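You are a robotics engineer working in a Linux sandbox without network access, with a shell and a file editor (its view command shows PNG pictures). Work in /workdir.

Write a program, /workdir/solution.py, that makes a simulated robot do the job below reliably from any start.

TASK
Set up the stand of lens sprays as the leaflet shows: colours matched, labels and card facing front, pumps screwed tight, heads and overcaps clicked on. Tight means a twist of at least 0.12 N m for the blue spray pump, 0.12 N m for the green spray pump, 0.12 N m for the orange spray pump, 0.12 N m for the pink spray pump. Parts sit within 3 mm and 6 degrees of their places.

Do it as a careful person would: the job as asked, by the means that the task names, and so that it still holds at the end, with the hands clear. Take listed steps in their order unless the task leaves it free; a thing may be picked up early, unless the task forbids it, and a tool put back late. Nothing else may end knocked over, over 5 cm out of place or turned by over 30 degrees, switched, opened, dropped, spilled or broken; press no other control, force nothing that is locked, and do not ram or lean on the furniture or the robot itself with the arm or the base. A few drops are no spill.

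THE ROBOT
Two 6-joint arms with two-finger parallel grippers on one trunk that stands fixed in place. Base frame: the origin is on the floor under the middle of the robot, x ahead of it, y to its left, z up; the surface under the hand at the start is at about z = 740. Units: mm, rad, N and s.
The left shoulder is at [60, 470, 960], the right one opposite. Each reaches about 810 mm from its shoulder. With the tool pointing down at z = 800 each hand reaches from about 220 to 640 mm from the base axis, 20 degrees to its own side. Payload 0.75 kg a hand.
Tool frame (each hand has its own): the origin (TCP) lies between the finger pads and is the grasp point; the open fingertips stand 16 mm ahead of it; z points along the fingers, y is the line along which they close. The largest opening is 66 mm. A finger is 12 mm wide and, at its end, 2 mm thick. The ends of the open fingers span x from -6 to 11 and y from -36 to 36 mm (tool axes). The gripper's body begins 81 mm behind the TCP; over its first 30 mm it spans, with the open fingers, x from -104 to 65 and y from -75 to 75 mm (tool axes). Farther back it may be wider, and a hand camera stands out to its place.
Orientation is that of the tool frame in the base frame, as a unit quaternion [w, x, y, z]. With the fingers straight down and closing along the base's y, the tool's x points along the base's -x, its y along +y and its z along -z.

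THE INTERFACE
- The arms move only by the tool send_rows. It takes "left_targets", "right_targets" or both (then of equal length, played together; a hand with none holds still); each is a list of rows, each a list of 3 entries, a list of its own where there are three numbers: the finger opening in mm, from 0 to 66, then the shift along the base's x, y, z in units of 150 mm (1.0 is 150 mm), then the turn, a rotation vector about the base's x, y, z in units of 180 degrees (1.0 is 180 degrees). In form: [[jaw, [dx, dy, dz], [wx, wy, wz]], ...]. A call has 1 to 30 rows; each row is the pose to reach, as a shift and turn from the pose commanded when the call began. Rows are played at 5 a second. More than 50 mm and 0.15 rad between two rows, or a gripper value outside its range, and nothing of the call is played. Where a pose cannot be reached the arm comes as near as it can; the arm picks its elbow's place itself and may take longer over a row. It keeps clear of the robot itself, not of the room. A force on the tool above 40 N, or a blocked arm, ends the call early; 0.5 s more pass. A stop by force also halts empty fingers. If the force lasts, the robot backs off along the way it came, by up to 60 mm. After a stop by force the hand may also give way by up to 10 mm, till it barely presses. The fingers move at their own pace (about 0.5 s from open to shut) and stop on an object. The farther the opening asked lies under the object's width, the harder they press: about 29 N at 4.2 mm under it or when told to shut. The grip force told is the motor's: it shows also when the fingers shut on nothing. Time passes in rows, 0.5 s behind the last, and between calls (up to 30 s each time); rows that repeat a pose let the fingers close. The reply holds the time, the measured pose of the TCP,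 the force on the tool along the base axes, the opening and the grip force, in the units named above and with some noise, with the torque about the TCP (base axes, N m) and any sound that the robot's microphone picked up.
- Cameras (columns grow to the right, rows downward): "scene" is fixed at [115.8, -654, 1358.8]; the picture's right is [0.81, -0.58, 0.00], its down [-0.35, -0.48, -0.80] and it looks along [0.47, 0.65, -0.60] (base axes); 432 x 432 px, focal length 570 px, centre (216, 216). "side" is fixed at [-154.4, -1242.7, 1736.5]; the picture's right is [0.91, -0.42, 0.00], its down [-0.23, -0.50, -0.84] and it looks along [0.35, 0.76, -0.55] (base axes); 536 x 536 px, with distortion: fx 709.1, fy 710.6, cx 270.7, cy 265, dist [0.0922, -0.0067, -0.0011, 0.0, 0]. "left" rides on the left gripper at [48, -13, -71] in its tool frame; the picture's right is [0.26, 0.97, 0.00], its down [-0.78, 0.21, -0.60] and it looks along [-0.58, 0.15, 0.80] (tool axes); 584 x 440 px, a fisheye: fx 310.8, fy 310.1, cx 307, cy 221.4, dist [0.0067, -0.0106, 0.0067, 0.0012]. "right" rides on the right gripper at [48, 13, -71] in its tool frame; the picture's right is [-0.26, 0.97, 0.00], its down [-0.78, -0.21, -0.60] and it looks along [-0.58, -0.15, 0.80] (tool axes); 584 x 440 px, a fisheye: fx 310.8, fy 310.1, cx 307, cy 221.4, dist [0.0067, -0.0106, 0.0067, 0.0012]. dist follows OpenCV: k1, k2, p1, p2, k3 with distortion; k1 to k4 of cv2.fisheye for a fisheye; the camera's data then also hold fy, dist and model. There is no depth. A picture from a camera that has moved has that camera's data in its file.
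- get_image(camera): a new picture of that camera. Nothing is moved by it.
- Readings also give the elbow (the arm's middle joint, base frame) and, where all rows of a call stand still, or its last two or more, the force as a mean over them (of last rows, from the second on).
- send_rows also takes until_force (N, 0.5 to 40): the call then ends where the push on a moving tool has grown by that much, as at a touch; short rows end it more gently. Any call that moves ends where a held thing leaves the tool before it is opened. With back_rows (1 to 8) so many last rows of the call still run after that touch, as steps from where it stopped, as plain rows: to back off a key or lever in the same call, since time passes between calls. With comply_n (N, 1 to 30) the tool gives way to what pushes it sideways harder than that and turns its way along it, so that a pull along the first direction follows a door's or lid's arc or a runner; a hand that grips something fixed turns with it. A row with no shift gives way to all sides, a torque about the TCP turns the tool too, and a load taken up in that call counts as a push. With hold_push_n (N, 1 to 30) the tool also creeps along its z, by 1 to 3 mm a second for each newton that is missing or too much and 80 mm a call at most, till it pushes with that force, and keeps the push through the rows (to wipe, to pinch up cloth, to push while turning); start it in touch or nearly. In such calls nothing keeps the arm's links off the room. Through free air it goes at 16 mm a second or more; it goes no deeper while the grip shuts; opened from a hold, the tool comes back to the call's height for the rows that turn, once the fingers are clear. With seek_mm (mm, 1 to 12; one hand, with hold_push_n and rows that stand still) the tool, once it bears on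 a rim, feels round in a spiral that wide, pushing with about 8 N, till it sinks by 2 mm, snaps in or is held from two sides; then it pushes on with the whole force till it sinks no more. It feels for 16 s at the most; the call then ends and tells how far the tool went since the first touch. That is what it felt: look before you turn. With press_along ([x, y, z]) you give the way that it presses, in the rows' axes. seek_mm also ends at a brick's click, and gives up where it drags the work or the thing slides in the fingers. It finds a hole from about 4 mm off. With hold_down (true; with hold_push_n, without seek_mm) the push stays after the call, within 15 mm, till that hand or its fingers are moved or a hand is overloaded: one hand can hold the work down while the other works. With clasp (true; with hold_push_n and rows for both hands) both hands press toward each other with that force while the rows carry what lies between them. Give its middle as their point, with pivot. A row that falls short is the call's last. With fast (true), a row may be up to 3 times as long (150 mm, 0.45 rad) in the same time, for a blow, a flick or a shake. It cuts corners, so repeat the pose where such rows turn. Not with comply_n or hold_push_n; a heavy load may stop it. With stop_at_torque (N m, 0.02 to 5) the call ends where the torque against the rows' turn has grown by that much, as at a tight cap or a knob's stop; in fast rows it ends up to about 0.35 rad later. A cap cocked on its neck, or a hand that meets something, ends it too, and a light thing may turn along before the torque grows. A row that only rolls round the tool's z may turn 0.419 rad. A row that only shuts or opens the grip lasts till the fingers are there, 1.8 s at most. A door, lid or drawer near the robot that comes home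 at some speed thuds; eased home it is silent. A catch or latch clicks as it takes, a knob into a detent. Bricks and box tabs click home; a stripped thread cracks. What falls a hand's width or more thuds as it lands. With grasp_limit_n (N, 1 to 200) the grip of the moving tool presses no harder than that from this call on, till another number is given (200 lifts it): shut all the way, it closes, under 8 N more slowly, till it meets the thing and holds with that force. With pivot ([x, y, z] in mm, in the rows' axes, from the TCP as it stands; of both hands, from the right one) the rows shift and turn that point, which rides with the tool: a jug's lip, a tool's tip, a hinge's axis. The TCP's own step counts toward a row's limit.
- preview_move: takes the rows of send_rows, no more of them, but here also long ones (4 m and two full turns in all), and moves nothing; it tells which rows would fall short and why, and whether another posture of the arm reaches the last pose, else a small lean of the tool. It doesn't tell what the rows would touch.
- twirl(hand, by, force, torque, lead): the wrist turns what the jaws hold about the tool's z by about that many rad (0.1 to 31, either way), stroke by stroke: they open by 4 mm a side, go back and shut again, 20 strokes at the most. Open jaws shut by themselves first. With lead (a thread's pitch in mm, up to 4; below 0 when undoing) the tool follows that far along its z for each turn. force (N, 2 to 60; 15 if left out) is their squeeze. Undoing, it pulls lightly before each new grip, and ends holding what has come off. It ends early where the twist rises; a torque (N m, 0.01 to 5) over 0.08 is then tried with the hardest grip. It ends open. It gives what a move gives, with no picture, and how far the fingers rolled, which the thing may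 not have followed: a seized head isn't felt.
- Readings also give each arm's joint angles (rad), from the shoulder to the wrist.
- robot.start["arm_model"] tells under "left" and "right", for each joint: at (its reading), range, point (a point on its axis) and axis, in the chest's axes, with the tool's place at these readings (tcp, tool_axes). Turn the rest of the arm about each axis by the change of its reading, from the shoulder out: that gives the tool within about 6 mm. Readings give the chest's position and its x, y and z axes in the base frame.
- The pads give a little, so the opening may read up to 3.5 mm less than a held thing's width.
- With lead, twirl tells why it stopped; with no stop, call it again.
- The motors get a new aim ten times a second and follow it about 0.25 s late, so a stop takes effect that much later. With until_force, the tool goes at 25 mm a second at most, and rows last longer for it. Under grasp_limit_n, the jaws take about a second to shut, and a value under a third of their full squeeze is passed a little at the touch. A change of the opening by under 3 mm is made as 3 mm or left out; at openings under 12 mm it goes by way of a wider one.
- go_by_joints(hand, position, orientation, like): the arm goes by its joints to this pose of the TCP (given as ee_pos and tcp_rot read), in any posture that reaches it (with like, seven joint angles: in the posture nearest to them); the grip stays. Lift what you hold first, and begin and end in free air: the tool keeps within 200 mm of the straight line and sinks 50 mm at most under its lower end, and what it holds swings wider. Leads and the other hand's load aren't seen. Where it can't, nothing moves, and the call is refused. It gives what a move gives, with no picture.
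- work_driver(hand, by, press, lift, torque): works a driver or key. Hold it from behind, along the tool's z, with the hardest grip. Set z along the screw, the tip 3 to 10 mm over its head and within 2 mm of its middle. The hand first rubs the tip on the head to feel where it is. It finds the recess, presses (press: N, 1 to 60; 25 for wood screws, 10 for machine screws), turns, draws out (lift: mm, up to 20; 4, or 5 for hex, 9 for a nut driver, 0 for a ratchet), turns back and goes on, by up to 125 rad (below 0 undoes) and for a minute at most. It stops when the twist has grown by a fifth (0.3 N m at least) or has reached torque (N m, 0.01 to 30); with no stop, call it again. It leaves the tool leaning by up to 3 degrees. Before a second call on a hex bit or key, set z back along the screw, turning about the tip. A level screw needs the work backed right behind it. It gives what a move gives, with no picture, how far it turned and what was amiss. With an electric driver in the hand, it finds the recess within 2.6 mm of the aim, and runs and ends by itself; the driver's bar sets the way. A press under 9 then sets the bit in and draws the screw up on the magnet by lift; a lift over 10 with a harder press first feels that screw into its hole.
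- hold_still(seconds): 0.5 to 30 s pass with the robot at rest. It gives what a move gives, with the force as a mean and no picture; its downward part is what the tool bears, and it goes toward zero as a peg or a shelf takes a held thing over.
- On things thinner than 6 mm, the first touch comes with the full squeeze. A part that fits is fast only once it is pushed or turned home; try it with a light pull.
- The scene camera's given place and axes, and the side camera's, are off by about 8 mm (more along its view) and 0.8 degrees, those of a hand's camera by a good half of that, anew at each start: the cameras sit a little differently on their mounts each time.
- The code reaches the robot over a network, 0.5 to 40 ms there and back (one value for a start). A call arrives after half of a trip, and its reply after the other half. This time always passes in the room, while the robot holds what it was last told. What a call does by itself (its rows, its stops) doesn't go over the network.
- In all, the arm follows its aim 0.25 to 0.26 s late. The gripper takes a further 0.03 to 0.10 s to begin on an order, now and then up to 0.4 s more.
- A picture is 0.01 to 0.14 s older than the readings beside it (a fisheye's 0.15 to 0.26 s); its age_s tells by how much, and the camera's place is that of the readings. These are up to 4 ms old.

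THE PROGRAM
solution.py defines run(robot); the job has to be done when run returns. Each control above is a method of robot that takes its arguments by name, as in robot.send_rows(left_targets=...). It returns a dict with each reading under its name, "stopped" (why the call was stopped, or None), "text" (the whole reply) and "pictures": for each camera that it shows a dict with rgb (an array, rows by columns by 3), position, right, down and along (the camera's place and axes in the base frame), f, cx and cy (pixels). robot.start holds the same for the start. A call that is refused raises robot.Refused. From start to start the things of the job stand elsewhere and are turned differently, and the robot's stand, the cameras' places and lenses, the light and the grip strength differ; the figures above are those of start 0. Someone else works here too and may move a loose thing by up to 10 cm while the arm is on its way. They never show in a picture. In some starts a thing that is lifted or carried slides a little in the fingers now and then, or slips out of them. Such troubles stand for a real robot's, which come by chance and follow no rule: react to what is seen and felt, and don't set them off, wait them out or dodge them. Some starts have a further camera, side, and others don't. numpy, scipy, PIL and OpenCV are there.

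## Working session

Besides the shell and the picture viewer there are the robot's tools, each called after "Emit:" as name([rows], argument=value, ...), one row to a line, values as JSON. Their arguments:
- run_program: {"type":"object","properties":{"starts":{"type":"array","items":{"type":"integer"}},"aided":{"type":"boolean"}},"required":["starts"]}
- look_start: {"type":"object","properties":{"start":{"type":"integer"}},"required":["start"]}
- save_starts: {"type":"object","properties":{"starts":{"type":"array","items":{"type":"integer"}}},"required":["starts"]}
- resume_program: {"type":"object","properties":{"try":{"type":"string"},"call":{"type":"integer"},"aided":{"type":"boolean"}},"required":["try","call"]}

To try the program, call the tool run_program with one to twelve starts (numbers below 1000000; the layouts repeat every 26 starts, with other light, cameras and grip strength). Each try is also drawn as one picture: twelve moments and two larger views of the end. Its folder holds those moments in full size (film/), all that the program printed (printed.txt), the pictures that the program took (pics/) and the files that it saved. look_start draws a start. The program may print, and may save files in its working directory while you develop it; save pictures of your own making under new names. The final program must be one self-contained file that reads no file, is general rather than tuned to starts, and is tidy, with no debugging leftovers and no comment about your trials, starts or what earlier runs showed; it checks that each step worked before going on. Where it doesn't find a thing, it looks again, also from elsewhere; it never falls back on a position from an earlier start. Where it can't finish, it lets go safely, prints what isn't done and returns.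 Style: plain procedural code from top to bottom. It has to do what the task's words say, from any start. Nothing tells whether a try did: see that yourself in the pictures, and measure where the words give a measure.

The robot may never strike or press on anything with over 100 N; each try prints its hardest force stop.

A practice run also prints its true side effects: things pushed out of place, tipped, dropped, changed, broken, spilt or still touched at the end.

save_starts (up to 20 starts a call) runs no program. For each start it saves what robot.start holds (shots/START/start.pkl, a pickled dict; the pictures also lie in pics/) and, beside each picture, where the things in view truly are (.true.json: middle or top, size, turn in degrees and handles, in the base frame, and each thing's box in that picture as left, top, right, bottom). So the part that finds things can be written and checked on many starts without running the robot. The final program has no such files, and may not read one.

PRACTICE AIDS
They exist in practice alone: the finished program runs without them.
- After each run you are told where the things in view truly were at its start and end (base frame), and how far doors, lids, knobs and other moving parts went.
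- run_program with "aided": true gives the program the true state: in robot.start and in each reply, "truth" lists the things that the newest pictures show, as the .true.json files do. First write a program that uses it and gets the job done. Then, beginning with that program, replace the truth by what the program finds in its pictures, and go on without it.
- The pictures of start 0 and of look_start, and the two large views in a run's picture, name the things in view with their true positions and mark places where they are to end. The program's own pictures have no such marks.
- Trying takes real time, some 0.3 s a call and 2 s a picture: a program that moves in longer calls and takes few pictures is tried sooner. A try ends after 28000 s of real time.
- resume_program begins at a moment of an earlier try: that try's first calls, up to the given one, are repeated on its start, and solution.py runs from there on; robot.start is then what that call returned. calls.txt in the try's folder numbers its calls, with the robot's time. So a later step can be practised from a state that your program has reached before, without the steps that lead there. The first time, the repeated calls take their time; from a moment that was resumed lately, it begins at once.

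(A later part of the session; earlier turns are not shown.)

```bash
cd /workdir; cat src/j_job.py src/k_run.py
```

```text
# ---------------------------------------------------------------- the steps of the leaflet

TWIST, THREAD_LENGTH, THREAD_PITCH = 0.12, 6.0, 2.0
CARD_TILT, CARD_ENDS = 5.5 * DEG, np.array([[0, -110, 0], [0, 110, 0]])
FACE_ON, EDGE_ON = (-1, 0.3, 0.6), (-0.4, 1, 0.3)


def seated(base, seat):
    """The pose at a seat on a base, facing the way that the stand faces."""
    return pose(apply(base["pose"], seat), the("stand")["pose"][:3, :3])


def misplacement(thing, seat, hand):
    """Looks how far a thing that was let go lies off its seat: the shift, and the turn about the upright."""
    views, back, base = [look(hand)], backed_off(tool_pose(hand), 1.2), thing["base"]
    if is_free(hand, back):
        slide(hand, back, jaw=max(STATE["jaw"][hand], 30), rest=1)
        views.append(look(hand))
    trials = []
    for place in (seat, thing["seat"][:3, 3]):
        seat_on(thing, base, inverse(base["pose"]) @ seated(base, place))
        trials.append((fit_resting(thing, views, 1.5, 2.5) * (0.85 if trials else 1), inverse(base["pose"]) @ thing["pose"]))
    quality, found = max(trials, key=lambda trial: trial[0])
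    seat_on(thing, base, found)
    if quality < SEEN[thing["kind"]]:
        raise Failed(f"the {name_of(thing)} is not seen in its place")
    if thing["kind"] == "bottle":
        if mark_shown(thing, views, thing["pose"]) < 0.5:
            orient(thing, views + view_of(middle_of(thing)[None], [thing], toward=FRONT + 0.6 * UP, away=200))
        seat_on(thing, base, inverse(base["pose"]) @ thing["pose"])
    miss = inverse(seated(base, seat)) @ thing["pose"]
    note("RESULT", name_of(thing), miss[:3, 3], rotvec(miss[:3, :3])[2] / DEG, np.array([trial[0] for trial in trials]))
    return miss[:3, 3], rotvec(miss[:3, :3])[2]


def stand_bottle(bottle):
    stand, seat = the("stand"), POCKETS[bottle["colour"]]
    pick_up(bottle, [seated(stand, seat)])
    insert(bottle, stand, seat, stand["pose"][:3, :3])
    shift, yaw = misplacement(bottle, seat, let_go(bottle, stand))
    if norm(shift) > 5 or abs(yaw) > 10 * DEG:
        raise Failed("it does not sit in its pocket with the label to the front")
    seat_on(bottle, stand, pose(seat))


def drop_in(pump, bottle):
    """Sets a pump loosely on a bottle's neck."""
    goals, loose = turned(seated(bottle, SEATS["pump"]), 15), SEATS["pump"] + THREAD_LENGTH * UP
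    pump["turns"] = 0.0
    pick_up(pump, goals)
    insert(pump, bottle, SEATS["pump"], best_goal(pump, goals, 80)[:3, :3])
    if norm(misplacement(pump, loose, let_go(pump, bottle))[0]) > 5:
        raise Failed("it does not sit on the neck")


def screwing_arc(pump):
    """The hand, and its grasps along the best stroke round a pump's collar."""
    best = (-np.inf, None, None)
    for hand in HANDS:
        for pitch in (35, 45, 55, 65):
            rots = aimed(np.arange(165, -166, -15) * DEG, pitch * DEG)
            grasps = pose(10.5 * UP - rots @ (PAD + (0, 0, 10)), rots)
            tools = moved(grasps, pump["pose"][:3, 3])
            cost = posture_cost(hand, tools, "head")
            cost[clearance(hand, moved(tools, -6 * UP), 36, (pump,), alone=True) < 0] = np.inf
            for count in (9, 7, 5, 4):
                merits = 0.75 * count - np.lib.stride_tricks.sliding_window_view(cost, count).max(1)
                if merits.max() > best[0]:
                    best = (merits.max(), hand, grasps[merits.argmax():][:count])
    if best[1] is None:
        raise Failed("neither hand can turn it")
    return best[1:]


def stroke(hand, pump, grasps, force, free=None, limit=np.inf):
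    """Turns the fingers round a pump, open or shut with a force, and goes back.

    Given the twists of a free stroke, it goes piece by piece, returns the twists read beyond
    those, and ends where three in a row pass a limit.
    """
    middle, twists = pump["pose"][:3, 3], []
    path = solve_joints(hand, moved(grasps[1:], middle))
    if force:
        grip(hand, force)
    for piece in [path] if free is None else path[:, None]:
        drive(hand, piece, force=-2 * UP * bool(force), point=middle, pace=12, rest=1)
        twists += [0.0] * len(piece) if free is None else [STATE["reading"][hand + "_ft_torque"][2] - free[len(twists)]]
        if len(twists) > 2 and np.mean(twists[-3:]) > limit:
            break
    drive(hand, [joints(hand)])
    set_jaw(hand, 36)
    drive(hand, solve_joints(hand, moved(grasps[len(twists)::-1], middle + 2 * UP)), pace=25)
    learn_bias(hand)
    return twists


def screw_tight(pump, bottle):
    """Turns a pump down its thread stroke by stroke, till a firm grip meets well over the twist asked for."""
    hand, grasps = screwing_arc(pump)
    note("ARC", hand, len(grasps), np.arctan2(grasps[0, 1, 2], grasps[0, 0, 2]) / DEG, np.arcsin(-grasps[0, 2, 2]) / DEG)
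    park(OTHER[hand])
    follow_thread(pump, bottle)
    close_in(hand, pump, inverse(pump["pose"]) @ moved(grasps[0], pump["pose"][:3, 3]), 36)
    follow_thread(pump, bottle)
    free, force, tight, most = stroke(hand, pump, grasps, 0, np.zeros(len(grasps))), 14, False, pump["turns"] + 6
    while pump["turns"] < most and not tight:
        follow_thread(pump, bottle)
        if fit_resting(bottle, [look(hand)], 1.0, 0.4) < 0.12:
            raise Failed("it is not seen between the fingers")
        descend(hand, moved(grasps[0], pump["pose"][:3, 3]), PAD + (0, 0, 10), within=0.8)
        limit, near = TWIST if force == 14 else 1.5 * TWIST, (pump["turns"] + 0.6) * THREAD_PITCH > THREAD_LENGTH
        twists = stroke(hand, pump, grasps, force, free if near else None, limit)
        pump["turns"] += len(twists) / 24
        note("STROKE", pump["turns"], force, np.array(twists))
        tight = force > 14 and np.mean(twists[-3:]) > limit
        if np.mean(twists[-3:]) > TWIST or (pump["turns"] - 1) * THREAD_PITCH > THREAD_LENGTH:
            force = min(force + 6, 38)
    withdraw(hand, 36)
    if not tight:
        raise Failed("it does not get tight")
    misplacement(pump, SEATS["pump"], hand)
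    seat_on(pump, bottle, pose(SEATS["pump"]))


def follow_thread(pump, bottle):
    seat_on(pump, bottle, pose(SEATS["pump"] + max(THREAD_LENGTH - pump["turns"] * THREAD_PITCH, 0) * UP))


def fit_pump(pump):
    bottle = the("bottle", pump["colour"])
    if pump.get("base") and not pump["sure"]:
        inspect(pump)
    if not pump.get("base"):
        drop_in(pump, bottle)
    mark("screw_" + pump["colour"])
    screw_tight(pump, bottle)


def press_top(thing):
    """Leans on the top of a head or an overcap with shut fingertips; returns the hand and the force reached."""
    rots = aimed(*lattice(np.arange(-180, 180, 15), [45, 55, 65]).T * DEG)
    top = apply(thing["pose"], 2 * SHAPES[thing["kind"]][0]["middle"])
    tools = pose(top - rots @ FINGERTIP, rots)
    costs = np.array([np.where(clearance(hand, tools, 30, (thing,), alone=True) > 3, posture_cost(hand, tools, "cap"), np.inf)
                      + norm(solve_joints(hand, tools) - joints(hand)) for hand in HANDS])
    if not np.isfinite(costs.min()):
        raise Failed("neither hand can press it")
    number, k = np.unravel_index(costs.argmin(), costs.shape)
    hand = HANDS[number]
    note("TOP", hand, np.arctan2(rots[k, 1, 2], rots[k, 0, 2]) / DEG, np.arcsin(-rots[k, 2, 2]) / DEG)
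    park(OTHER[hand])
    close_in(hand, thing, inverse(thing["pose"]) @ tools[k], 0)
    force = press(hand, 33)
    withdraw(hand, 0)
    return hand, force


def click_on(thing):
    """Sets a head or an overcap on its pump and presses it till it snaps home."""
    pump, seat = the("pump", thing["colour"]), SEATS[thing["kind"]]
    if thing.get("base") and not thing["sure"] and not STATE["snaps"]:
        inspect(thing)
    if not STATE["snaps"] and (not thing.get("base") or thing["seat"][2, 3] > seat[2] + 13):
        goals = turned(seated(pump, seat), 15)
        pick_up(thing, goals)
        mark("held_" + name_of(thing).replace(" ", "_"))
        insert(thing, pump, seat, best_goal(thing, goals, 45)[:3, :3])
        shift = misplacement(thing, seat, let_go(thing, pump))[0]
        if not STATE["snaps"] and (norm(shift[:2]) > 5 or shift[2] > 13):
            raise Failed("it does not sit on its pump")
    firm = 0
    for _ in range(3):
        if not STATE["snaps"] and firm < 2:
            seat_on(thing, pump, pose(seat + np.clip(thing["seat"][2, 3] - seat[2], 1, 6) * UP))
            hand, force = press_top(thing)
            firm += misplacement(thing, seat, hand)[0][2] < 2 and force > 27
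    note("SNAPPED", STATE["snaps"], firm)
    if not STATE["snaps"] and firm < 2:
        raise Failed("it does not click on")
    seat_on(thing, pump, pose(seat))


def hold_card(card, goal, hands):
    """Has one of some hands hold the card so that it reaches a goal; if need be, they pass it on."""
    between = pose((420, 0, MAT_TOP + 145), the("stand")["pose"][:3, :3])
    goal = between if goal is None else goal
    for takes in range(5):
        hand = card.get("hand")
        if hand in hands:
            tools = np.array([tool_for(card, goal, up) for up in (0, 40)])
            stretched = solve_joints(hand, tools)[:, 2].min() < 0.6 and OTHER[hand] in hands and takes < 2
            if joint_room(hand, tools).min() > -0.06 and not stretched:
                return
        if hand:
            park(OTHER[hand])
            travel(hand, tool_for(card, between), pace=20)
        elif not card["sure"]:
            find_card(card)
            card["sure"] = True
        plan = plan_move(card, [goal] if hand else [goal, between], hands=hands, makeshift=4) or plan_move(card, [between])
        if plan is None:
            break
        note("PLAN card", STATE["dbg"])
        take(card, plan)
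        mark("card_" + card["hand"])
    raise Failed("no way is found to move it")


def fit_corner(card, corner, view, slot=None):
    """Measures the held card in a picture; a corner's distance stays as it was, or is given by the slot that it is in."""
    known = apply(place_of(card), corner)
    sight = unit(known - view["eye"][:3, 3])
    if fit_held(card, [view]) < 0.2:
        raise Failed("it is not seen in the hand")
    way = sight * (1, 1, 0)
    if slot is not None and abs(sight @ slot[:3, 0]) > 0.4:
        known, way = apply(slot, corner), slot[:3, 0]
    shift = (known - apply(place_of(card), corner)) @ way / (sight @ way) * sight
    card["pose"] = moved(card["pose"], shift @ tool_pose(card["hand"])[:3, :3])


def corner_miss(card, goal, corner):
    """Looks how far a corner of the held card is from its goal, along the stand's axes."""
    fit_corner(card, corner, look(OTHER[card["hand"]]))
    miss = (apply(place_of(card), corner) - apply(goal, corner)) @ the("stand")["pose"][:3, :3]
    note("  corner", miss, rotvec(place_of(card)[:3, :3] @ goal[:3, :3].T) / DEG)
    return miss


def heights_in_slot(card, corner):
    """Looks where the slot is, and how high over its floor are the corner that is in it and the other one."""
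    view, stand = look(OTHER[card["hand"]]), the("stand")
    fit_resting(stand, [view], 2.5, 0.5)
    slot = stand["pose"] @ pose(SLOT)
    fit_corner(card, corner, view, slot)
    heights = apply(inverse(slot) @ place_of(card), [corner, -corner])[:, 2]
    note(" LEVEL", (apply(inverse(slot) @ place_of(card), corner) - corner).round(), round(heights[1]))
    if heights[0] > 19:
        raise Failed("its corner has left the slot")
    return slot, heights


def swing_corner(card, corner, across, drop):
    """One small step by waist and shoulder alone, which takes a corner of the card across and down."""
    slopes = jacobian(card["hand"], joints(card["hand"]), apply(place_of(card), corner))[:3, :2]
    change = np.linalg.solve(np.array([the("stand")["pose"][:3, 0], -UP]) @ slopes, (across, drop))
    nudge(card["hand"], np.pad(change, (0, 4)), drop)


def watch_corner(card, base, place, corner, toward):
    """A list of one picture of a groove's end and the card over it."""
    points = apply(base["pose"] @ place, [corner + 20 * UP, 0.8 * corner + 100 * UP])
    return watch(OTHER[card["hand"]], points, [card, base], (), np.multiply(toward, (1, np.sign(corner[1]), 1)), 200)


def find_groove(card, tilted, corner, depth, sweep):
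    """Lowers a corner of the card onto a groove and sweeps it across; tells whether it drops in."""
    asides = list(sweep * np.array([0, 0, 1, 2, 1, 0, -1, -2]))
    drive(card["hand"], solve_joints(card["hand"], np.array([tool_for(card, tilted, depth + up) for up in (21, 17, 13)])), pace=4)
    learn_bias(card["hand"])
    for _ in range(22):
        across, _, height = corner_miss(card, tilted, corner) - depth * UP
        if height < -3:
            return abs(across) < 4.5
        asides = asides[int(height < 1):]
        if not asides:
            break
        astray = asides[0] - across
        drop = 1.5 if height < 1 else np.clip(height + (-3 if abs(astray) > 0.7 else 1), 0, 3)
        swing_corner(card, corner, np.clip(0.8 * astray, -3, 3), drop)
    return False


def dip_corner(card, base, place, depth, lowest, hands):
    """Sinks the tilted card's far corner to a height in a groove, a little short of its end; returns that corner."""
    hold_card(card, base["pose"] @ place, hands)
    hand, far = card["hand"], SIDE[card["hand"]]
    corner = np.array([0, 110 * far, 0])
    slanted = place @ pose(corner - (0, 10 * far, 0), turn(0, -CARD_TILT * far)) @ pose(-corner)
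    park(OTHER[hand])
    travel(hand, tool_for(card, base["pose"] @ slanted, depth + 25), pace=20)
    for sweep in (0.8, -1.0, 1.3):
        views = watch_corner(card, base, place, corner, FACE_ON) + watch_corner(card, base, place, corner, EDGE_ON)
        if min(fit_resting(base, views, 4, 2.5), fit_held(card, views)) < 0.2:
            raise Failed("it is not seen over the groove")
        fit_resting(base, views[-1:], 0.7, 0.5)
        mark("card_over")
        tilted = base["pose"] @ slanted
        if find_groove(card, tilted, corner, depth, sweep):
            break
        lift(hand, 20)
    else:
        raise Failed("its corner does not find the groove")
    note(" SINK")
    height = (apply(place_of(card), corner) - apply(tilted, corner))[2]
    for _ in range(8):
        if height < lowest + 1.5:
            break
        swing_corner(card, corner, 0, min(height - lowest, 3.5))
        height = corner_miss(card, tilted, corner)[2]
    if height > depth - 6:
        raise Failed("its corner does not sink into the groove")
    return corner


def leave_card(card, goal):
    """Lets the card go and looks how high its two ends rest over a goal."""
    watcher = OTHER[let_go(card)]
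    quality = fit_card(card, [look(watcher)], [card["pose"], goal])
    heights = apply(inverse(goal) @ card["pose"], CARD_ENDS)[:, 2]
    note("MISS card", quality, heights, rotvec(card["pose"][:3, :3]) / DEG)
    if quality < 0.2:
        raise Failed("it is not seen in the groove")
    return heights


def card_to_slot(card):
    """With one corner in the slot, the card is slid to that end, levelled and let down."""
    stand = the("stand")
    corner = dip_corner(card, stand, pose(SLOT), 20, 9, HANDS)
    hand = card["hand"]
    views = [look(OTHER[hand])] + watch_corner(card, stand, pose(SLOT), corner, FACE_ON)
    fit_resting(stand, views, 1.5, 1)
    fit_held(card, views)
    slot, heights = stand["pose"] @ pose(SLOT), [8]
    note(" ENDS", apply(inverse(slot) @ place_of(card), corner) - corner, apply(inverse(slot) @ place_of(card), -corner)[2])
    for push in (3, 5, 7, 9):
        for tilt in (CARD_TILT, 0):
            place = pose(corner + push * unit(corner), turn(0, -tilt * SIDE[hand])) @ pose(-corner)
            drive(hand, line_to(hand, tool_for(card, slot @ place, np.clip(heights[0], 3, 8)), 2), pace=2)
            slot, heights = heights_in_slot(card, corner)
        if heights[1] < 16:
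            break
    else:
        raise Failed("its other corner does not find the slot")
    for height in (0, -3):
        aside = (place_of(card) - slot)[:3, 3] * (1, 1, 0)
        drive(hand, line_to(hand, tool_for(card, moved(slot, aside), height), 2), pace=2)
        slot, heights = heights_in_slot(card, corner)
        if heights.max() < 4:
            break
    if leave_card(card, slot).max() > 5:
        raise Failed("it does not sit down in the slot")


def card_to_holder(card):
    """The holder's groove is no longer than the card, so the card's left end is left resting on its rim."""
    place = pose(GROOVE, turn(1, -2 * DEG))
    dip_corner(card, the("holder"), place, 18, 2, ["left"])
    if leave_card(card, the("holder")["pose"] @ place).min() > 10:
        raise Failed("it does not sit down in the holder")


def is_behind_card(thing):
    x, y, _ = apply(inverse(the("holder")["pose"]), middle_of(thing)) - GROOVE
    return x > 0 and abs(y) < 170


def bring_forward(bottle):
    """The right hand holds the card out of the way while the left one sets a bottle down in the open."""
    hold_card(the("card"), None, ["right"])
    park("left")
    park("right")
    inspect(bottle)
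    plan = plan_move(bottle, way_stations(bottle))
    if plan is None:
        raise Failed("no way is found to take it from behind the card")
    note("PLAN", name_of(bottle), STATE["dbg"])
    take(bottle, plan)
    set_down(bottle, plan["goal"])


# ---------------------------------------------------------------- the job

STEPS = (("bottle", stand_bottle), ("pump", fit_pump), ("head", click_on), ("cap", click_on))


def set_up(parts, done):
    card, colours = the("card"), ONLY(parts)
    for kind, step in STEPS:
        for _ in range(2):
            for thing in sorted((parts[kind, colour] for colour in colours), key=is_behind_card):
                if name_of(thing) in done:
                    continue
                mark(kind + "_" + thing["colour"])
                if kind == "bottle" and is_behind_card(thing):
                    attempt(bring_forward, thing, 3)
                    mark("brought")
                    if card.get("hand") and not attempt(card_to_holder, card, 3):
                        attempt(card_to_slot, card, 3)
                    mark("returned")
                if attempt(step, thing):
                    done.append(name_of(thing))
        colours = [colour for colour in colours if f"{colour} {kind}" in done]
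        if STOP == kind:
            return
    mark("card")
    if attempt(card_to_slot, card, 4):
        done.append("card")


def give_up(load):
    """Lowers a thing that could not be put anywhere till it bears, and lets it go."""
    hand = load["hand"]
    height = apply(place_of(load), outer_points(load))[:, 2].min() - MAT_TOP + 12
    descend(hand, moved(tool_pose(hand), -height * UP), FINGERTIP, height + 5)
    let_go(load)


def job(robot, parts=None, done=None):
    done = done or []
    try:
        if parts is None:
            take_over(robot)
            parts = find_all(survey())
        STATE["parts"], STATE["done"] = parts, done
        set_up(parts, done)
    except Failed as trouble:
        print(trouble)
    for hand in HANDS:
        try:
            if load_of(hand):
                give_up(load_of(hand))
            park(hand)
        except Failed as trouble:
            print(trouble)
    left = [name for name in [f"{colour} {kind}" for kind, _ in STEPS for colour in COLOURS] + ["card"] if name not in done]
    print("Not done: " + ", ".join(left) if left else "The stand is set up.")
```

```bash
cd /workdir; cat src/d_shape.py src/h_find.py
```

```text
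# ---------------------------------------------------------------- shapes
# A thing is a dict with its kind, its colour and its pose: in the base frame, or in the tool
# frame of the hand that holds it. Its own z points up and its front faces its own -x.

COLOURS = ("blue", "green", "orange", "pink")
FIXED = ("mat", "stand", "holder", "fixtures")
POCKETS = {colour: np.array([-14.5, 90 - 60 * k, 10]) for k, colour in enumerate(COLOURS)}
SEATS = {"pump": 62 * UP, "head": 23 * UP, "cap": 14.9 * UP}
SLOT, GROOVE = np.array([30.5, 0, 10]), np.array([120.0, 160, 0])


def solid(corners, paint=None, rounding=0.0):
    """A convex solid: corners, face planes, and points on its edges with both faces' normals."""
    corners = np.asarray(corners, float)
    hull, edges = ConvexHull(corners), []
    normals = hull.equations[:, :3]
    for face, neighbours in enumerate(hull.neighbors):
        for k, other in enumerate(neighbours):
            if other > face and normals[face] @ normals[other] < 0.9999:
                a, b = corners[np.delete(hull.simplices[face], k)]
                count = int(np.ceil(norm(b - a) ** 0.75 / 1.6))
                edges += [[a + (b - a) * (i + 0.5) / count, unit(b - a), normals[face], normals[other]]
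                          for i in range(count)]
    middle = (corners.min(0) + corners.max(0)) / 2
    return {"corners": corners, "planes": np.unique(hull.equations.round(4), axis=0), "paint": paint, "rounding": rounding,
            "edges": np.array(edges), "middle": middle, "radius": norm(corners - middle).max()}


def block(half_x, half_y, low, high, corner=0.0, paint=None, rounding=0.0, at=(0, 0)):
    """An upright prism with rounded corners: one radius, or one for each corner."""
    angles = (np.arange(24) + 0.5) * 15 * DEG
    ring, corner = np.c_[np.cos(angles), np.sin(angles)], np.repeat(np.broadcast_to(corner, 4), 6)[:, None]
    ring = np.sign(ring) * ((half_x, half_y) - corner) + ring * corner * 1.004 + at
    return solid([[x, y, z] for x, y in np.unique(ring, axis=0) for z in (low, high)], paint, rounding)


def rod(radius, low, high, paint=None, rounding=0.0):
    return block(radius, radius, low, high, radius, paint, rounding)


def finger(side, stations):
    return solid([[x, PAD[1] + side * y, z] for z, x0, x1, y0, y1 in stations for x in (x0, x1) for y in (y0, y1)])


PAD, FINGERTIP = np.array([2.7, 0.7, 0]), np.array([7.6, 0.7, 16])
FINGER = np.array([[16, -2.1, 7.6, 0, 2.65], [-20, -14.9, 15.1, 3.55, 17.4], [-36, -22, 18.5, 5, 24],
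                   [-47, -27, 26, 6, 28], [-80, -24, 22, 7, 28]])
SHAPES = {
    "bottle": [block(16.7, 16.7, 0, 62, 3.8, "own"), rod(8.2, 58, 74, "own")],
    "pump": [rod(12.55, 0, 14.8, "own", 1.6), rod(8.95, 10, 20.1, "own", 1.8), rod(1.95, 20.1, 29.9, "white", 1.7),
             rod(1.5, -50, 3, "white")],
    "head": [block(6.65, 6.65, 0, 14.1, (3.2, 3.2, 6.65, 6.65), "own"),
             solid(rod(2.15, 6.4, 6.8)["corners"] @ turn(1, np.pi / 2) + 9.5 * UP, "white")],
    "cap": [rod(11, 0, 26.8, "own")],
    "card": [block(1.5, 110, 0, 170)] + [block(0.1, 24.4, 24, 117.3, 0, colour, at=(-1.6, 53.75 * (1.5 - k)))
                                         for k, colour in enumerate(COLOURS)],
    "stand": [block(44.8, 134.9, 0, 30, 6, "dark"), block(1.9, 110.5, 28.4, 28.5, 0, "shade", at=SLOT[:2])] + [
        block(17.4, 17.4, 28.4, 28.5, 0, "shade", at=place[:2]) for place in POCKETS.values()],
    "holder": [block(14.8, 122, 0, 18, at=GROOVE[:2]), block(1.85, 110.3, 17.9, 18, 0, "shade", at=GROOVE[:2])],
    "fixtures": [block(20, 120, 0, 56, at=(117, -168)), block(30, 400, -10, 290, at=(185, -335)),
                 block(170, 150, -10, 60, at=(-25, -480)), block(20, 900, -10, 600, at=(305, 0))],
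    "mat": [block(171, 295, -9, 0, at=(-24, 0)), block(600, 900, -30, -9)],
}
FINGERS = {side: [finger(side, FINGER[:3]), finger(side, FINGER[2:])] for side in (-1, 1)}


def the(kind, colour=None):
    if (kind, colour) not in STATE["things"]:
        raise Failed(f"the {colour} {kind} is not found")
    return STATE["things"][kind, colour]


def place_of(thing, view=None):
    """A thing's pose in the base frame, now or when a picture was taken."""
    if not thing.get("hand"):
        return thing["pose"]
    return (view["hands"][thing["hand"]][0] if view else tool_pose(thing["hand"])) @ thing["pose"]


def riders(base):
    """The things that sit on a base, and those that sit on them."""
    seated = [thing for thing in STATE["things"].values() if thing.get("base") is base]
    return seated + [top for thing in seated for top in riders(thing)]


def put(thing, frame):
    """Gives a thing a new pose; its riders go along."""
    change = frame @ inverse(thing["pose"])
    for rider in riders(thing):
        rider["pose"] = change @ rider["pose"]
    thing["pose"] = frame


def seat_on(thing, base, seat):
    """Has a thing sit on a base, at a pose in the base's frame."""
    put(thing, base["pose"] @ seat)
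    thing.update(base=base, seat=seat)


def paint_of(thing, part):
    return thing["colour"] if part["paint"] == "own" else part["paint"]


def crossing(part, frame, eye, points, grow):
    """Where lines from an eye (0) through points (1) enter a solid; infinite if they miss it."""
    back = inverse(frame)
    start, way = apply(back, eye), (points - eye) @ back[:3, :3].T
    if norm(np.cross(part["middle"] - start, unit(way))).min() > part["radius"] + grow:
        return np.full(len(points), np.inf)
    gap, speed = part["planes"] @ np.append(start, 1) - grow, way @ part["planes"][:, :3].T + 1e-9
    enter = np.where(speed < 0, -gap / speed, 0).max(1)
    return np.where(enter < np.where(speed > 0, -gap / speed, np.inf).min(1), enter, np.inf)


def among(item, items):
    return any(item is other for other in items)


def in_sight(view, points, things=(), part=None, paint=None):
    """Which points neither fingers nor things hide; the given things, or this part of them, don't count.

    With a paint, things of that paint also hide the points that lie before them.
    """
    eye, clear = view["eye"][:3, 3], np.ones(len(points), bool)
    if not len(points):
        return clear
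    reached = 1 - 1.5 / norm(points - eye)
    for tool, jaw in view["hands"].values():
        for side, pieces in FINGERS.items():
            for piece in pieces:
                clear &= crossing(piece, tool @ pose((0, side * jaw / 2, 0)), eye, points, 1.0) > 1
    for other in STATE["things"].values():
        for piece in SHAPES[other["kind"]] if other["kind"] != "mat" else ():
            if piece["paint"] == "shade":
                continue
            if not among(other, things) or (part is not None and piece is not part):
                alike = paint is not None and paint_of(other, piece) == paint
                enter = crossing(piece, place_of(other, view), eye, points, 3.0 if alike else 0.4)
                clear &= np.isinf(enter) if alike else enter > reached
    return clear


# ---------------------------------------------------------------- finding things
# Colour votes from all pictures give likely places; there each way of resting is tried against
# the colours and then the edges. Label, nozzle and opening tell which way round a thing is.

MAT_TOP = 749.0
SEEN = {"bottle": 0.18, "pump": 0.18, "head": 0.27, "cap": 0.28}
SURVEY = [(300, 330, 950, 0, 100, 0), (420, 340, 940, -35, 80, 25), (490, 210, 970, -35, 55, -25),
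          (470, 60, 960, -15, 60, 35), (400, -30, 960, -45, 70, 0), (370, 30, 930, -30, 95, -25),
          (290, 130, 1010, 5, 75, 20), (270, 0, 930, -15, 105, 40), (400, 170, 930, -5, 85, -50),
          (330, 230, 910, -30, 60, 0), (430, 270, 1010, 0, 95, 0)]


def lattice(*axes):
    return np.stack(np.meshgrid(*axes, indexing="ij"), -1).reshape(-1, len(axes)).astype(float)


def ring(radius, count=12):
    return radius * turn(2, np.arange(count) * 2 * np.pi / count)[:, :, 0]


# points on a mark, points beside it, the way it faces, and the least contrast of a white mark (below 0: of a dark hollow)
MARK = {"bottle": (lattice([-16.7], [-9, -3, 3, 9], [27, 33, 49, 56]), lattice([-16.7], [-9, 0, 9], [14, 19]), FRONT, 0.36),
        "head": (lattice([-6.8], [-0.8, 0, 0.8], [8.7, 9.5, 10.3]),
                 np.array([(-5.4, -3.9, 9), (-6.4, 4, 9), (-5.4, -3.9, 7), (-6.4, 4, 7), (-6.6, 0, 4.5)]), FRONT, 0.2),
        "cap": (np.vstack([ring(3.3), ring(6), ring(8.3)]), ring(10.5), -UP, -0.3)}


def name_of(thing):
    return " ".join(filter(None, (thing["colour"], thing["kind"])))


def middle_of(thing):
    return apply(place_of(thing), SHAPES[thing["kind"]][0]["middle"])


def has_heading(thing):
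    return thing["kind"] not in ("pump", "cap") or abs(place_of(thing)[2, 2]) < 0.9


def survey():
    """Takes pictures from many postures and calibrates arms and cameras with them."""
    views = []
    for hand in HANDS:
        park(OTHER[hand])
        side, own = -SIDE[hand], []
        for x, y, z, heading, pitch, roll in SURVEY:
            travel(hand, pose((x, side * y - 30 * (side < 0), z), aimed(side * heading * DEG, pitch * DEG, side * roll * DEG)))
            own.append(look(hand))
        find_mount(hand, own)
        views += own
    for view in views:
        place_view(view, STATE["offset"][view["hand"]], STATE["mount"][view["hand"]])
    calibrate(views)
    return views


def on_furniture(points):
    """The places on table, mat, stand or rack that lie under points."""
    floor = np.full(len(points), -np.inf)
    for kind in FIXED:
        frame = STATE["things"][kind, None]["pose"]
        for part in SHAPES[kind]:
            local = apply(inverse(frame), points) * (1, 1, 0) + part["middle"] * UP
            inside = (local @ part["planes"][:, :3].T + part["planes"][:, 3]).max(1) < 0
            floor[inside] = np.maximum(floor[inside], frame[2, 3] + part["corners"][:, 2].max())
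    return np.c_[points[:, :2], floor]


def painted(view, points, paint):
    pixels = project(view, points)
    return likeness(sample(view["rgb"], pixels), paint) * in_picture(view, pixels)


def votes(views, points, paint):
    """The share of the pictures with a clear sight of each point that show a paint there."""
    shown = np.array([in_picture(view, project(view, points)) & in_sight(view, points, paint=paint) for view in views])
    return (shown * [painted(view, points, paint) for view in views]).sum(0) / (shown.sum(0) + 0.15 * len(views) ** 0.7)


def best_views(thing, views, count=7):
    """The nearest pictures that show most of a thing."""
    points, merits = outer_points(thing), []
    for view in views:
        own = apply(place_of(thing, view), points)
        share = (in_picture(view, project(view, own), 4) & in_sight(view, own, [thing])).mean()
        merits.append(share ** 2 / norm(own.mean(0) - view["eye"][:3, 3]) * (share > 0.3))
    return [views[k] for k in np.argsort(merits)[::-1][:count] if merits[k] > 0]


def colour_match(thing, views, frames=None):
    """For poses of a thing: the share of it that shows in its colour, and that of its surroundings."""
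    parts = [part for part in SHAPES[thing["kind"]] if part["paint"] == "own"]
    points = np.vstack([part["corners"][::5] for part in parts])
    middle, half = (points.min(0) + points.max(0)) / 2, np.ptp(points, axis=0) / 2
    shells = [middle + (points - middle) * (1 + grow / half) for grow in (-1.8, 3.5)]
    sums = np.zeros((2, 1 if frames is None else len(frames), 2))
    for view in views:
        own = place_of(thing, view)[None] if frames is None else frames
        for total, shell in zip(sums, shells):
            world = apply(own, shell).reshape(-1, 3)
            shown = in_picture(view, project(view, world))
            if len(own) == 1:
                shown &= in_sight(view, world, [thing], paint=thing["colour"])
            total += np.stack([painted(view, world, thing["colour"]) * shown, shown], 1).reshape(len(own), -1, 2).sum(1)
    return sums[..., 0] / (sums[..., 1] + 0.15 * len(points))


def mark_shown(thing, views, frame):
    """How strongly the pictures speak for (above 0) or against a thing's mark being where a pose has it."""
    total, (on, beside, facing, least) = 0.0, MARK[thing["kind"]]
    for view in views:
        world, sight = apply(frame, np.vstack([on, beside])), view["eye"][:3, 3] - apply(frame, on.mean(0))
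        weight = np.clip(unit(sight) @ frame[:3, :3] @ facing - 0.15, 0, 0.45) * min(700 / norm(sight), 4)
        if weight and in_picture(view, project(view, world)).all() and in_sight(view, world, [thing]).all():
            rgb = sample(view["rgb"], project(view, world)) + 12.0
            inner, outer = np.split(np.log(rgb.min(1)) if least > 0 else -np.log(rgb.max(1)), [len(on)])
            contrast = (inner.mean() if least > 0 else np.percentile(inner, 80)) - np.median(outer)
            total += weight * np.clip((contrast - abs(least)) / 0.22, -1, 1.5)
    return total


def orient(thing, views):
    """Turns a thing the way round that its mark shows; returns the way to look from if that is in doubt."""
    kind, middle = thing["kind"], SHAPES[thing["kind"]][0]["middle"]
    if kind not in MARK:
        return None
    rots = turn(0, np.array([0, np.pi])) if kind == "cap" else turn(2, np.arange(0, 360, 90 if kind == "bottle" else 10) * DEG)
    frames = thing["pose"] @ pose(middle - rots @ middle, rots)
    shown = np.array([mark_shown(thing, views, frame) for frame in frames])
    facings = frames[:, :3, :3] @ MARK[kind][2]
    best = shown.argmax()
    rivals = np.where(facings @ facings[best] < 0.6, shown, -np.inf)
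    thing["pose"] = frames[best]
    STATE["dbg"] = (shown[best], rivals.max())
    if shown[best] - rivals.max() > 1 and shown[best] > (0.5 if kind == "head" else -0.5):
        return None
    unsure = (shown > shown[best] - 1) & (facings[:, 2] > -0.5)
    return facings[np.argmax(np.where(unsure, -np.abs(shown) - 0.2 * facings[:, 0], -np.inf))]


def resting_turns(kind, raised):
    yaws = turn(2, np.arange(0, 360, 15) * DEG)
    standing, lying = {"bottle": (6, 24), "pump": (1, 0) if raised else (0, 24), "head": (1, 0), "cap": (1, 12)}[kind]
    return np.vstack([yaws[:standing], yaws[:lying] @ turn(1, np.pi / 2)])


def likely_spots(kind, colour, views):
    """The middles of the patches on the furniture that most pictures show in a colour."""
    grid = on_furniture(apply(the("mat")["pose"], lattice(np.arange(-225, 285, 3.5), np.arange(-330, 325, 3.5), [0])))
    grid = grid[grid[:, 2] < MAT_TOP + (40 if kind == "bottle" else 70)]
    grid = grid[np.argsort(-sum(painted(view, grid + 5 * UP, colour) for view in views))[:2500]]
    score, spots = votes(views, grid + 5 * UP, colour), []
    while len(spots) < 15 and score.max() > 0.35:
        peak = grid[score.argmax()]
        near = (norm(grid - peak) < 45) & (score > 0.6 * score.max()) & (grid[:, 2] == peak[2])
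        blob = connected_components(norm(grid[near, None] - grid[near]) < 6)[1]
        spots.append(grid[near][blob == blob[score[near].argmax()]].mean(0))
        score[norm(grid - peak) < 22] = 0
    return spots


def likely_poses(kind, colour, views):
    """The standing and the lying poses that match the colours best, each with the pictures that show it."""
    tried = {True: [], False: []}
    for spot in likely_spots(kind, colour, views):
        raised = spot[2] > MAT_TOP + 40
        frames = np.array([pose(spot, rot) if kind == "pump" and raised else resting(kind, spot, rot)
                           for rot in resting_turns(kind, raised)])
        thing = {"kind": kind, "colour": colour, "pose": frames[0]}
        seen = best_views(thing, views, 5)
        shifts = lattice([-2, -1, 0, 1, 2], [-2, -1, 0, 1, 2], [0]) * (5 if kind == "bottle" else 2.5)
        trials = moved(frames[:, None], shifts).reshape(-1, 4, 4)
        inner, outer = colour_match(thing, seen, trials)
        merit = (inner - 0.6 * outer) * (0.8 if raised != (kind == "pump") else 1)
        if kind == "pump" and not raised and seen:
            tube = apply(trials, lattice([0], [0], np.arange(-45, -4, 5))).reshape(-1, 3)
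            merit += 0.6 * inner * np.mean([painted(view, tube, "white") for view in seen], 0).reshape(len(trials), -1).mean(1)
        for upright, poses in tried.items():
            own = np.where((trials[:, 2, 2] > 0.9) == upright, merit, -1)
            poses += [(own.max(), trials[own.argmax()], seen)] * int(own.max() > 0.2)
    return [trial[1:] for poses in tried.values() for trial in sorted(poses, key=lambda trial: -trial[0])[:3]]


def find(sought, views):
    """Looks for a loose thing in pictures; tells whether it is found."""
    kind, colour, found = sought["kind"], sought["colour"], []
    STATE["things"].pop((kind, colour), None)
    STATE["dbg"] = []
    for frame, seen in likely_poses(kind, colour, views) if views else ():
        thing = {"kind": kind, "colour": colour, "pose": frame}
        edges = fit(thing, seen, [4, 4, 1.5, 0, 0, 0.2 * has_heading(thing)]) - 0.12 * (kind == "pump" and not is_upright(thing))
        inner, outer = colour_match(thing, seen)[:, 0]
        found.append((edges + inner - 0.6 * outer, edges > 0.2 and inner > 0.55 and edges + inner > 0.9, thing["pose"]))
        STATE["dbg"] = sorted(STATE["dbg"] + [np.array([found[-1][0], edges, inner, outer])], key=lambda f: -f[0])[:2]
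    _, good, frame = max(found, key=lambda trial: trial[0], default=(0, False, None))
    if good:
        STATE["things"][kind, colour] = sought
        sought.update(pose=frame, hand=None, base=None)
    return good


def view_of(points, things=(), earlier=(), toward=None, away=150):
    """A list of one picture of points by the free hand that is better placed for it, or of none."""
    views = []
    for hand in sorted(HANDS, key=lambda hand: norm(shoulder(hand) - points[0])):
        if not views and not load_of(hand):
            make_room(hand)
            views = watch(hand, points, things, earlier, toward, away)
    return views


def search(thing, views):
    """Looks over ever more of the table, outward from where a thing was thought to be, till it is found."""
    spots = on_furniture(apply(the("mat")["pose"], lattice(np.arange(-200, 270, 30), np.arange(-300, 301, 30), [0])))
    spots = spots[spots[:, 2] < MAT_TOP + 70] + 10 * UP
    spots = spots[gaps(spots, 0) > 0]
    spots = spots[np.argsort(norm(spots - middle_of(thing)))]
    for _ in range(25):
        for view in views:
            spots = spots[~(in_picture(view, project(view, spots), 20) & in_sight(view, spots) & (norm(spots - view["eye"][:3, 3]) < 400))]
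        if not len(spots):
            break
        new, spots = view_of(spots[:1], toward=UP, away=250), spots[1:]
        views += new
        if new and find(thing, views):
            return
    raise Failed(f"the {name_of(thing)} is not found")


def is_still_there(thing):
    """Looks at a thing's place from up to three sides."""
    views = []
    for _ in range(3):
        views += view_of(middle_of(thing)[None], [thing] + riders(thing), views, away=180)
        if fit_resting(thing, views[-1:], 3, 3) > SEEN[thing["kind"]] + 0.03:
            return True
    return False


def fit_card(card, views, frames):
    """Measures where the card stands, starting from each of some poses."""
    trials = []
    for frame in frames:
        for search in (([2, 2, 2, 0.02, 0.03, 0.005], 5), ([3, 6, 6, 0.05, 0.06, 0.005], 20)):
            card["pose"] = frame
            trials.append((fit(card, views, *search) * (0.9 if trials else 1), card["pose"]))
    quality, card["pose"] = max(trials, key=lambda trial: trial[0])
    note("card fit", np.array([trial[0] for trial in trials]))
    return quality


def find_card(card):
    """Looks for the card in the holder and in the stand, first where it was nearer."""
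    frames = [the("holder")["pose"] @ pose(GROOVE), the("stand")["pose"] @ pose(SLOT)]
    for frame in sorted(frames, key=lambda frame: norm((frame - card["pose"])[:3, 3])):
        before, views = card["pose"], []
        for side in (-0.6, 0.6):
            views += view_of(apply(frame, [110 * UP, 160 * UP]), [card], views, (-1, side, 0.7), 270)
        if fit_card(card, views, [frame, moved(frame, 9 * UP)]) > 0.25:
            return
        card["pose"] = before
    raise Failed("the card is not found")


def inspect(thing):
    """Makes sure by fresh pictures where a thing is and which way round."""
    thing["sure"] = bool(thing.get("base")) and is_still_there(thing)
    if thing["sure"]:
        return
    views, toward = [], None
    for _ in range(5):
        views += view_of(middle_of(thing)[None], [thing], views, toward, 150 if views else 220)
        if not find(thing, views):
            search(thing, views)
        toward, asked = orient(thing, views), toward
        note("inspect", name_of(thing), middle_of(thing), thing["pose"][:3, 0], thing["pose"][2, 2], toward, STATE["dbg"])
        thing["sure"] = toward is None
        if (thing["sure"] or (asked is not None and toward @ asked > 0.9)) and len(best_views(thing, views)) > 1:
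            break
    fit_resting(thing, best_views(thing, views), 2)


def find_stand(stand, views):
    """Looks for the dark block that is the stand; tells whether it is found."""
    STATE["things"].pop(("stand", None), None)
    xs, ys = np.arange(330, 740, 5), np.arange(-330, 330, 5)
    dark = votes(views, lattice(xs, ys, [MAT_TOP + 30]), "dark").reshape(len(xs), len(ys)).astype(np.float32)
    STATE["things"]["stand", None], before, trials = stand, stand["pose"], []
    for yaw in np.arange(-45, 46, 3) * DEG:
        local = np.abs(lattice(np.arange(-160, 161, 5), np.arange(-170, 171, 5), [0]) @ turn(2, yaw))[:, :2] - (45, 135)
        inside, around = local.max(1) < 0, np.abs(local.max(1) - 18) < 12
        match = cv2.filter2D(dark, -1, (inside / inside.sum() - around / around.sum()).reshape(65, -1))
        i, j = np.unravel_index(match.argmax(), match.shape)
        trials.append((match.max(), xs[i], ys[j], yaw))
    match, x, y, yaw = max(trials)
    put(stand, pose((x, y, before[2, 3]), turn(2, yaw)))
    if match > 0.25 and fit(stand, best_views(stand, views, 10), [6, 6, 2, 0, 0, 0.04], 12) > 0.15:
        return True
    put(stand, before)
    return False


def check_stand():
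    """Looks whether the stand is where it was, and finds it anew if not."""
    stand, views = the("stand"), []
    for side in (0, -1, 1):
        views += view_of(middle_of(stand)[None] + 20 * UP, [stand] + riders(stand), toward=(-0.5, 0.7 * side, 1), away=270)
        if not views or fit_resting(stand, views, 4, 2) > 0.25:
            return
    find_stand(stand, views)


def find_kit(views):
    """Finds the stand, and with it the mat and the fixtures; then the card in its holder."""
    stand = {"kind": "stand", "colour": None, "pose": pose(MAT_TOP * UP)}
    if not find_stand(stand, views):
        raise Failed("the stand is not found")
    STATE["things"].update({(kind, None): dict(stand, kind=kind) for kind in FIXED})
    card = {"kind": "card", "colour": None, "pose": stand["pose"] @ pose(GROOVE)}
    card["sure"] = fit(card, best_views(card, views, 8), [4, 4, 2, 0, 0.05, 0.02]) > 0.2
    STATE["things"]["card", None] = card


def find_all(views):
    """Finds the kit and its parts; a part that is not found is first sought where its kind is kept."""
    find_kit(views)
    kept = {"bottle": GROOVE + (70, 0, 0), "pump": (115, -165, 56), "cap": (-110, -220, 0), "head": (0, -220, 0)}
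    parts = {(kind, colour): {"kind": kind, "colour": colour, "pose": the("mat")["pose"] @ pose(place), "sure": False}
             for kind, place in kept.items() for colour in COLOURS}
    for thing in [thing for thing in parts.values() if find(thing, views)]:
        seen = best_views(thing, views)
        thing["sure"] = orient(thing, views) is None and len(seen) > 2
        fit(thing, seen, [2, 2, 1.5, 0, 0, 0.1 * has_heading(thing)], 4)
    for key, thing in parts.items():
        if key not in STATE["things"]:
            attempt(inspect, thing, 1)
    return parts
```

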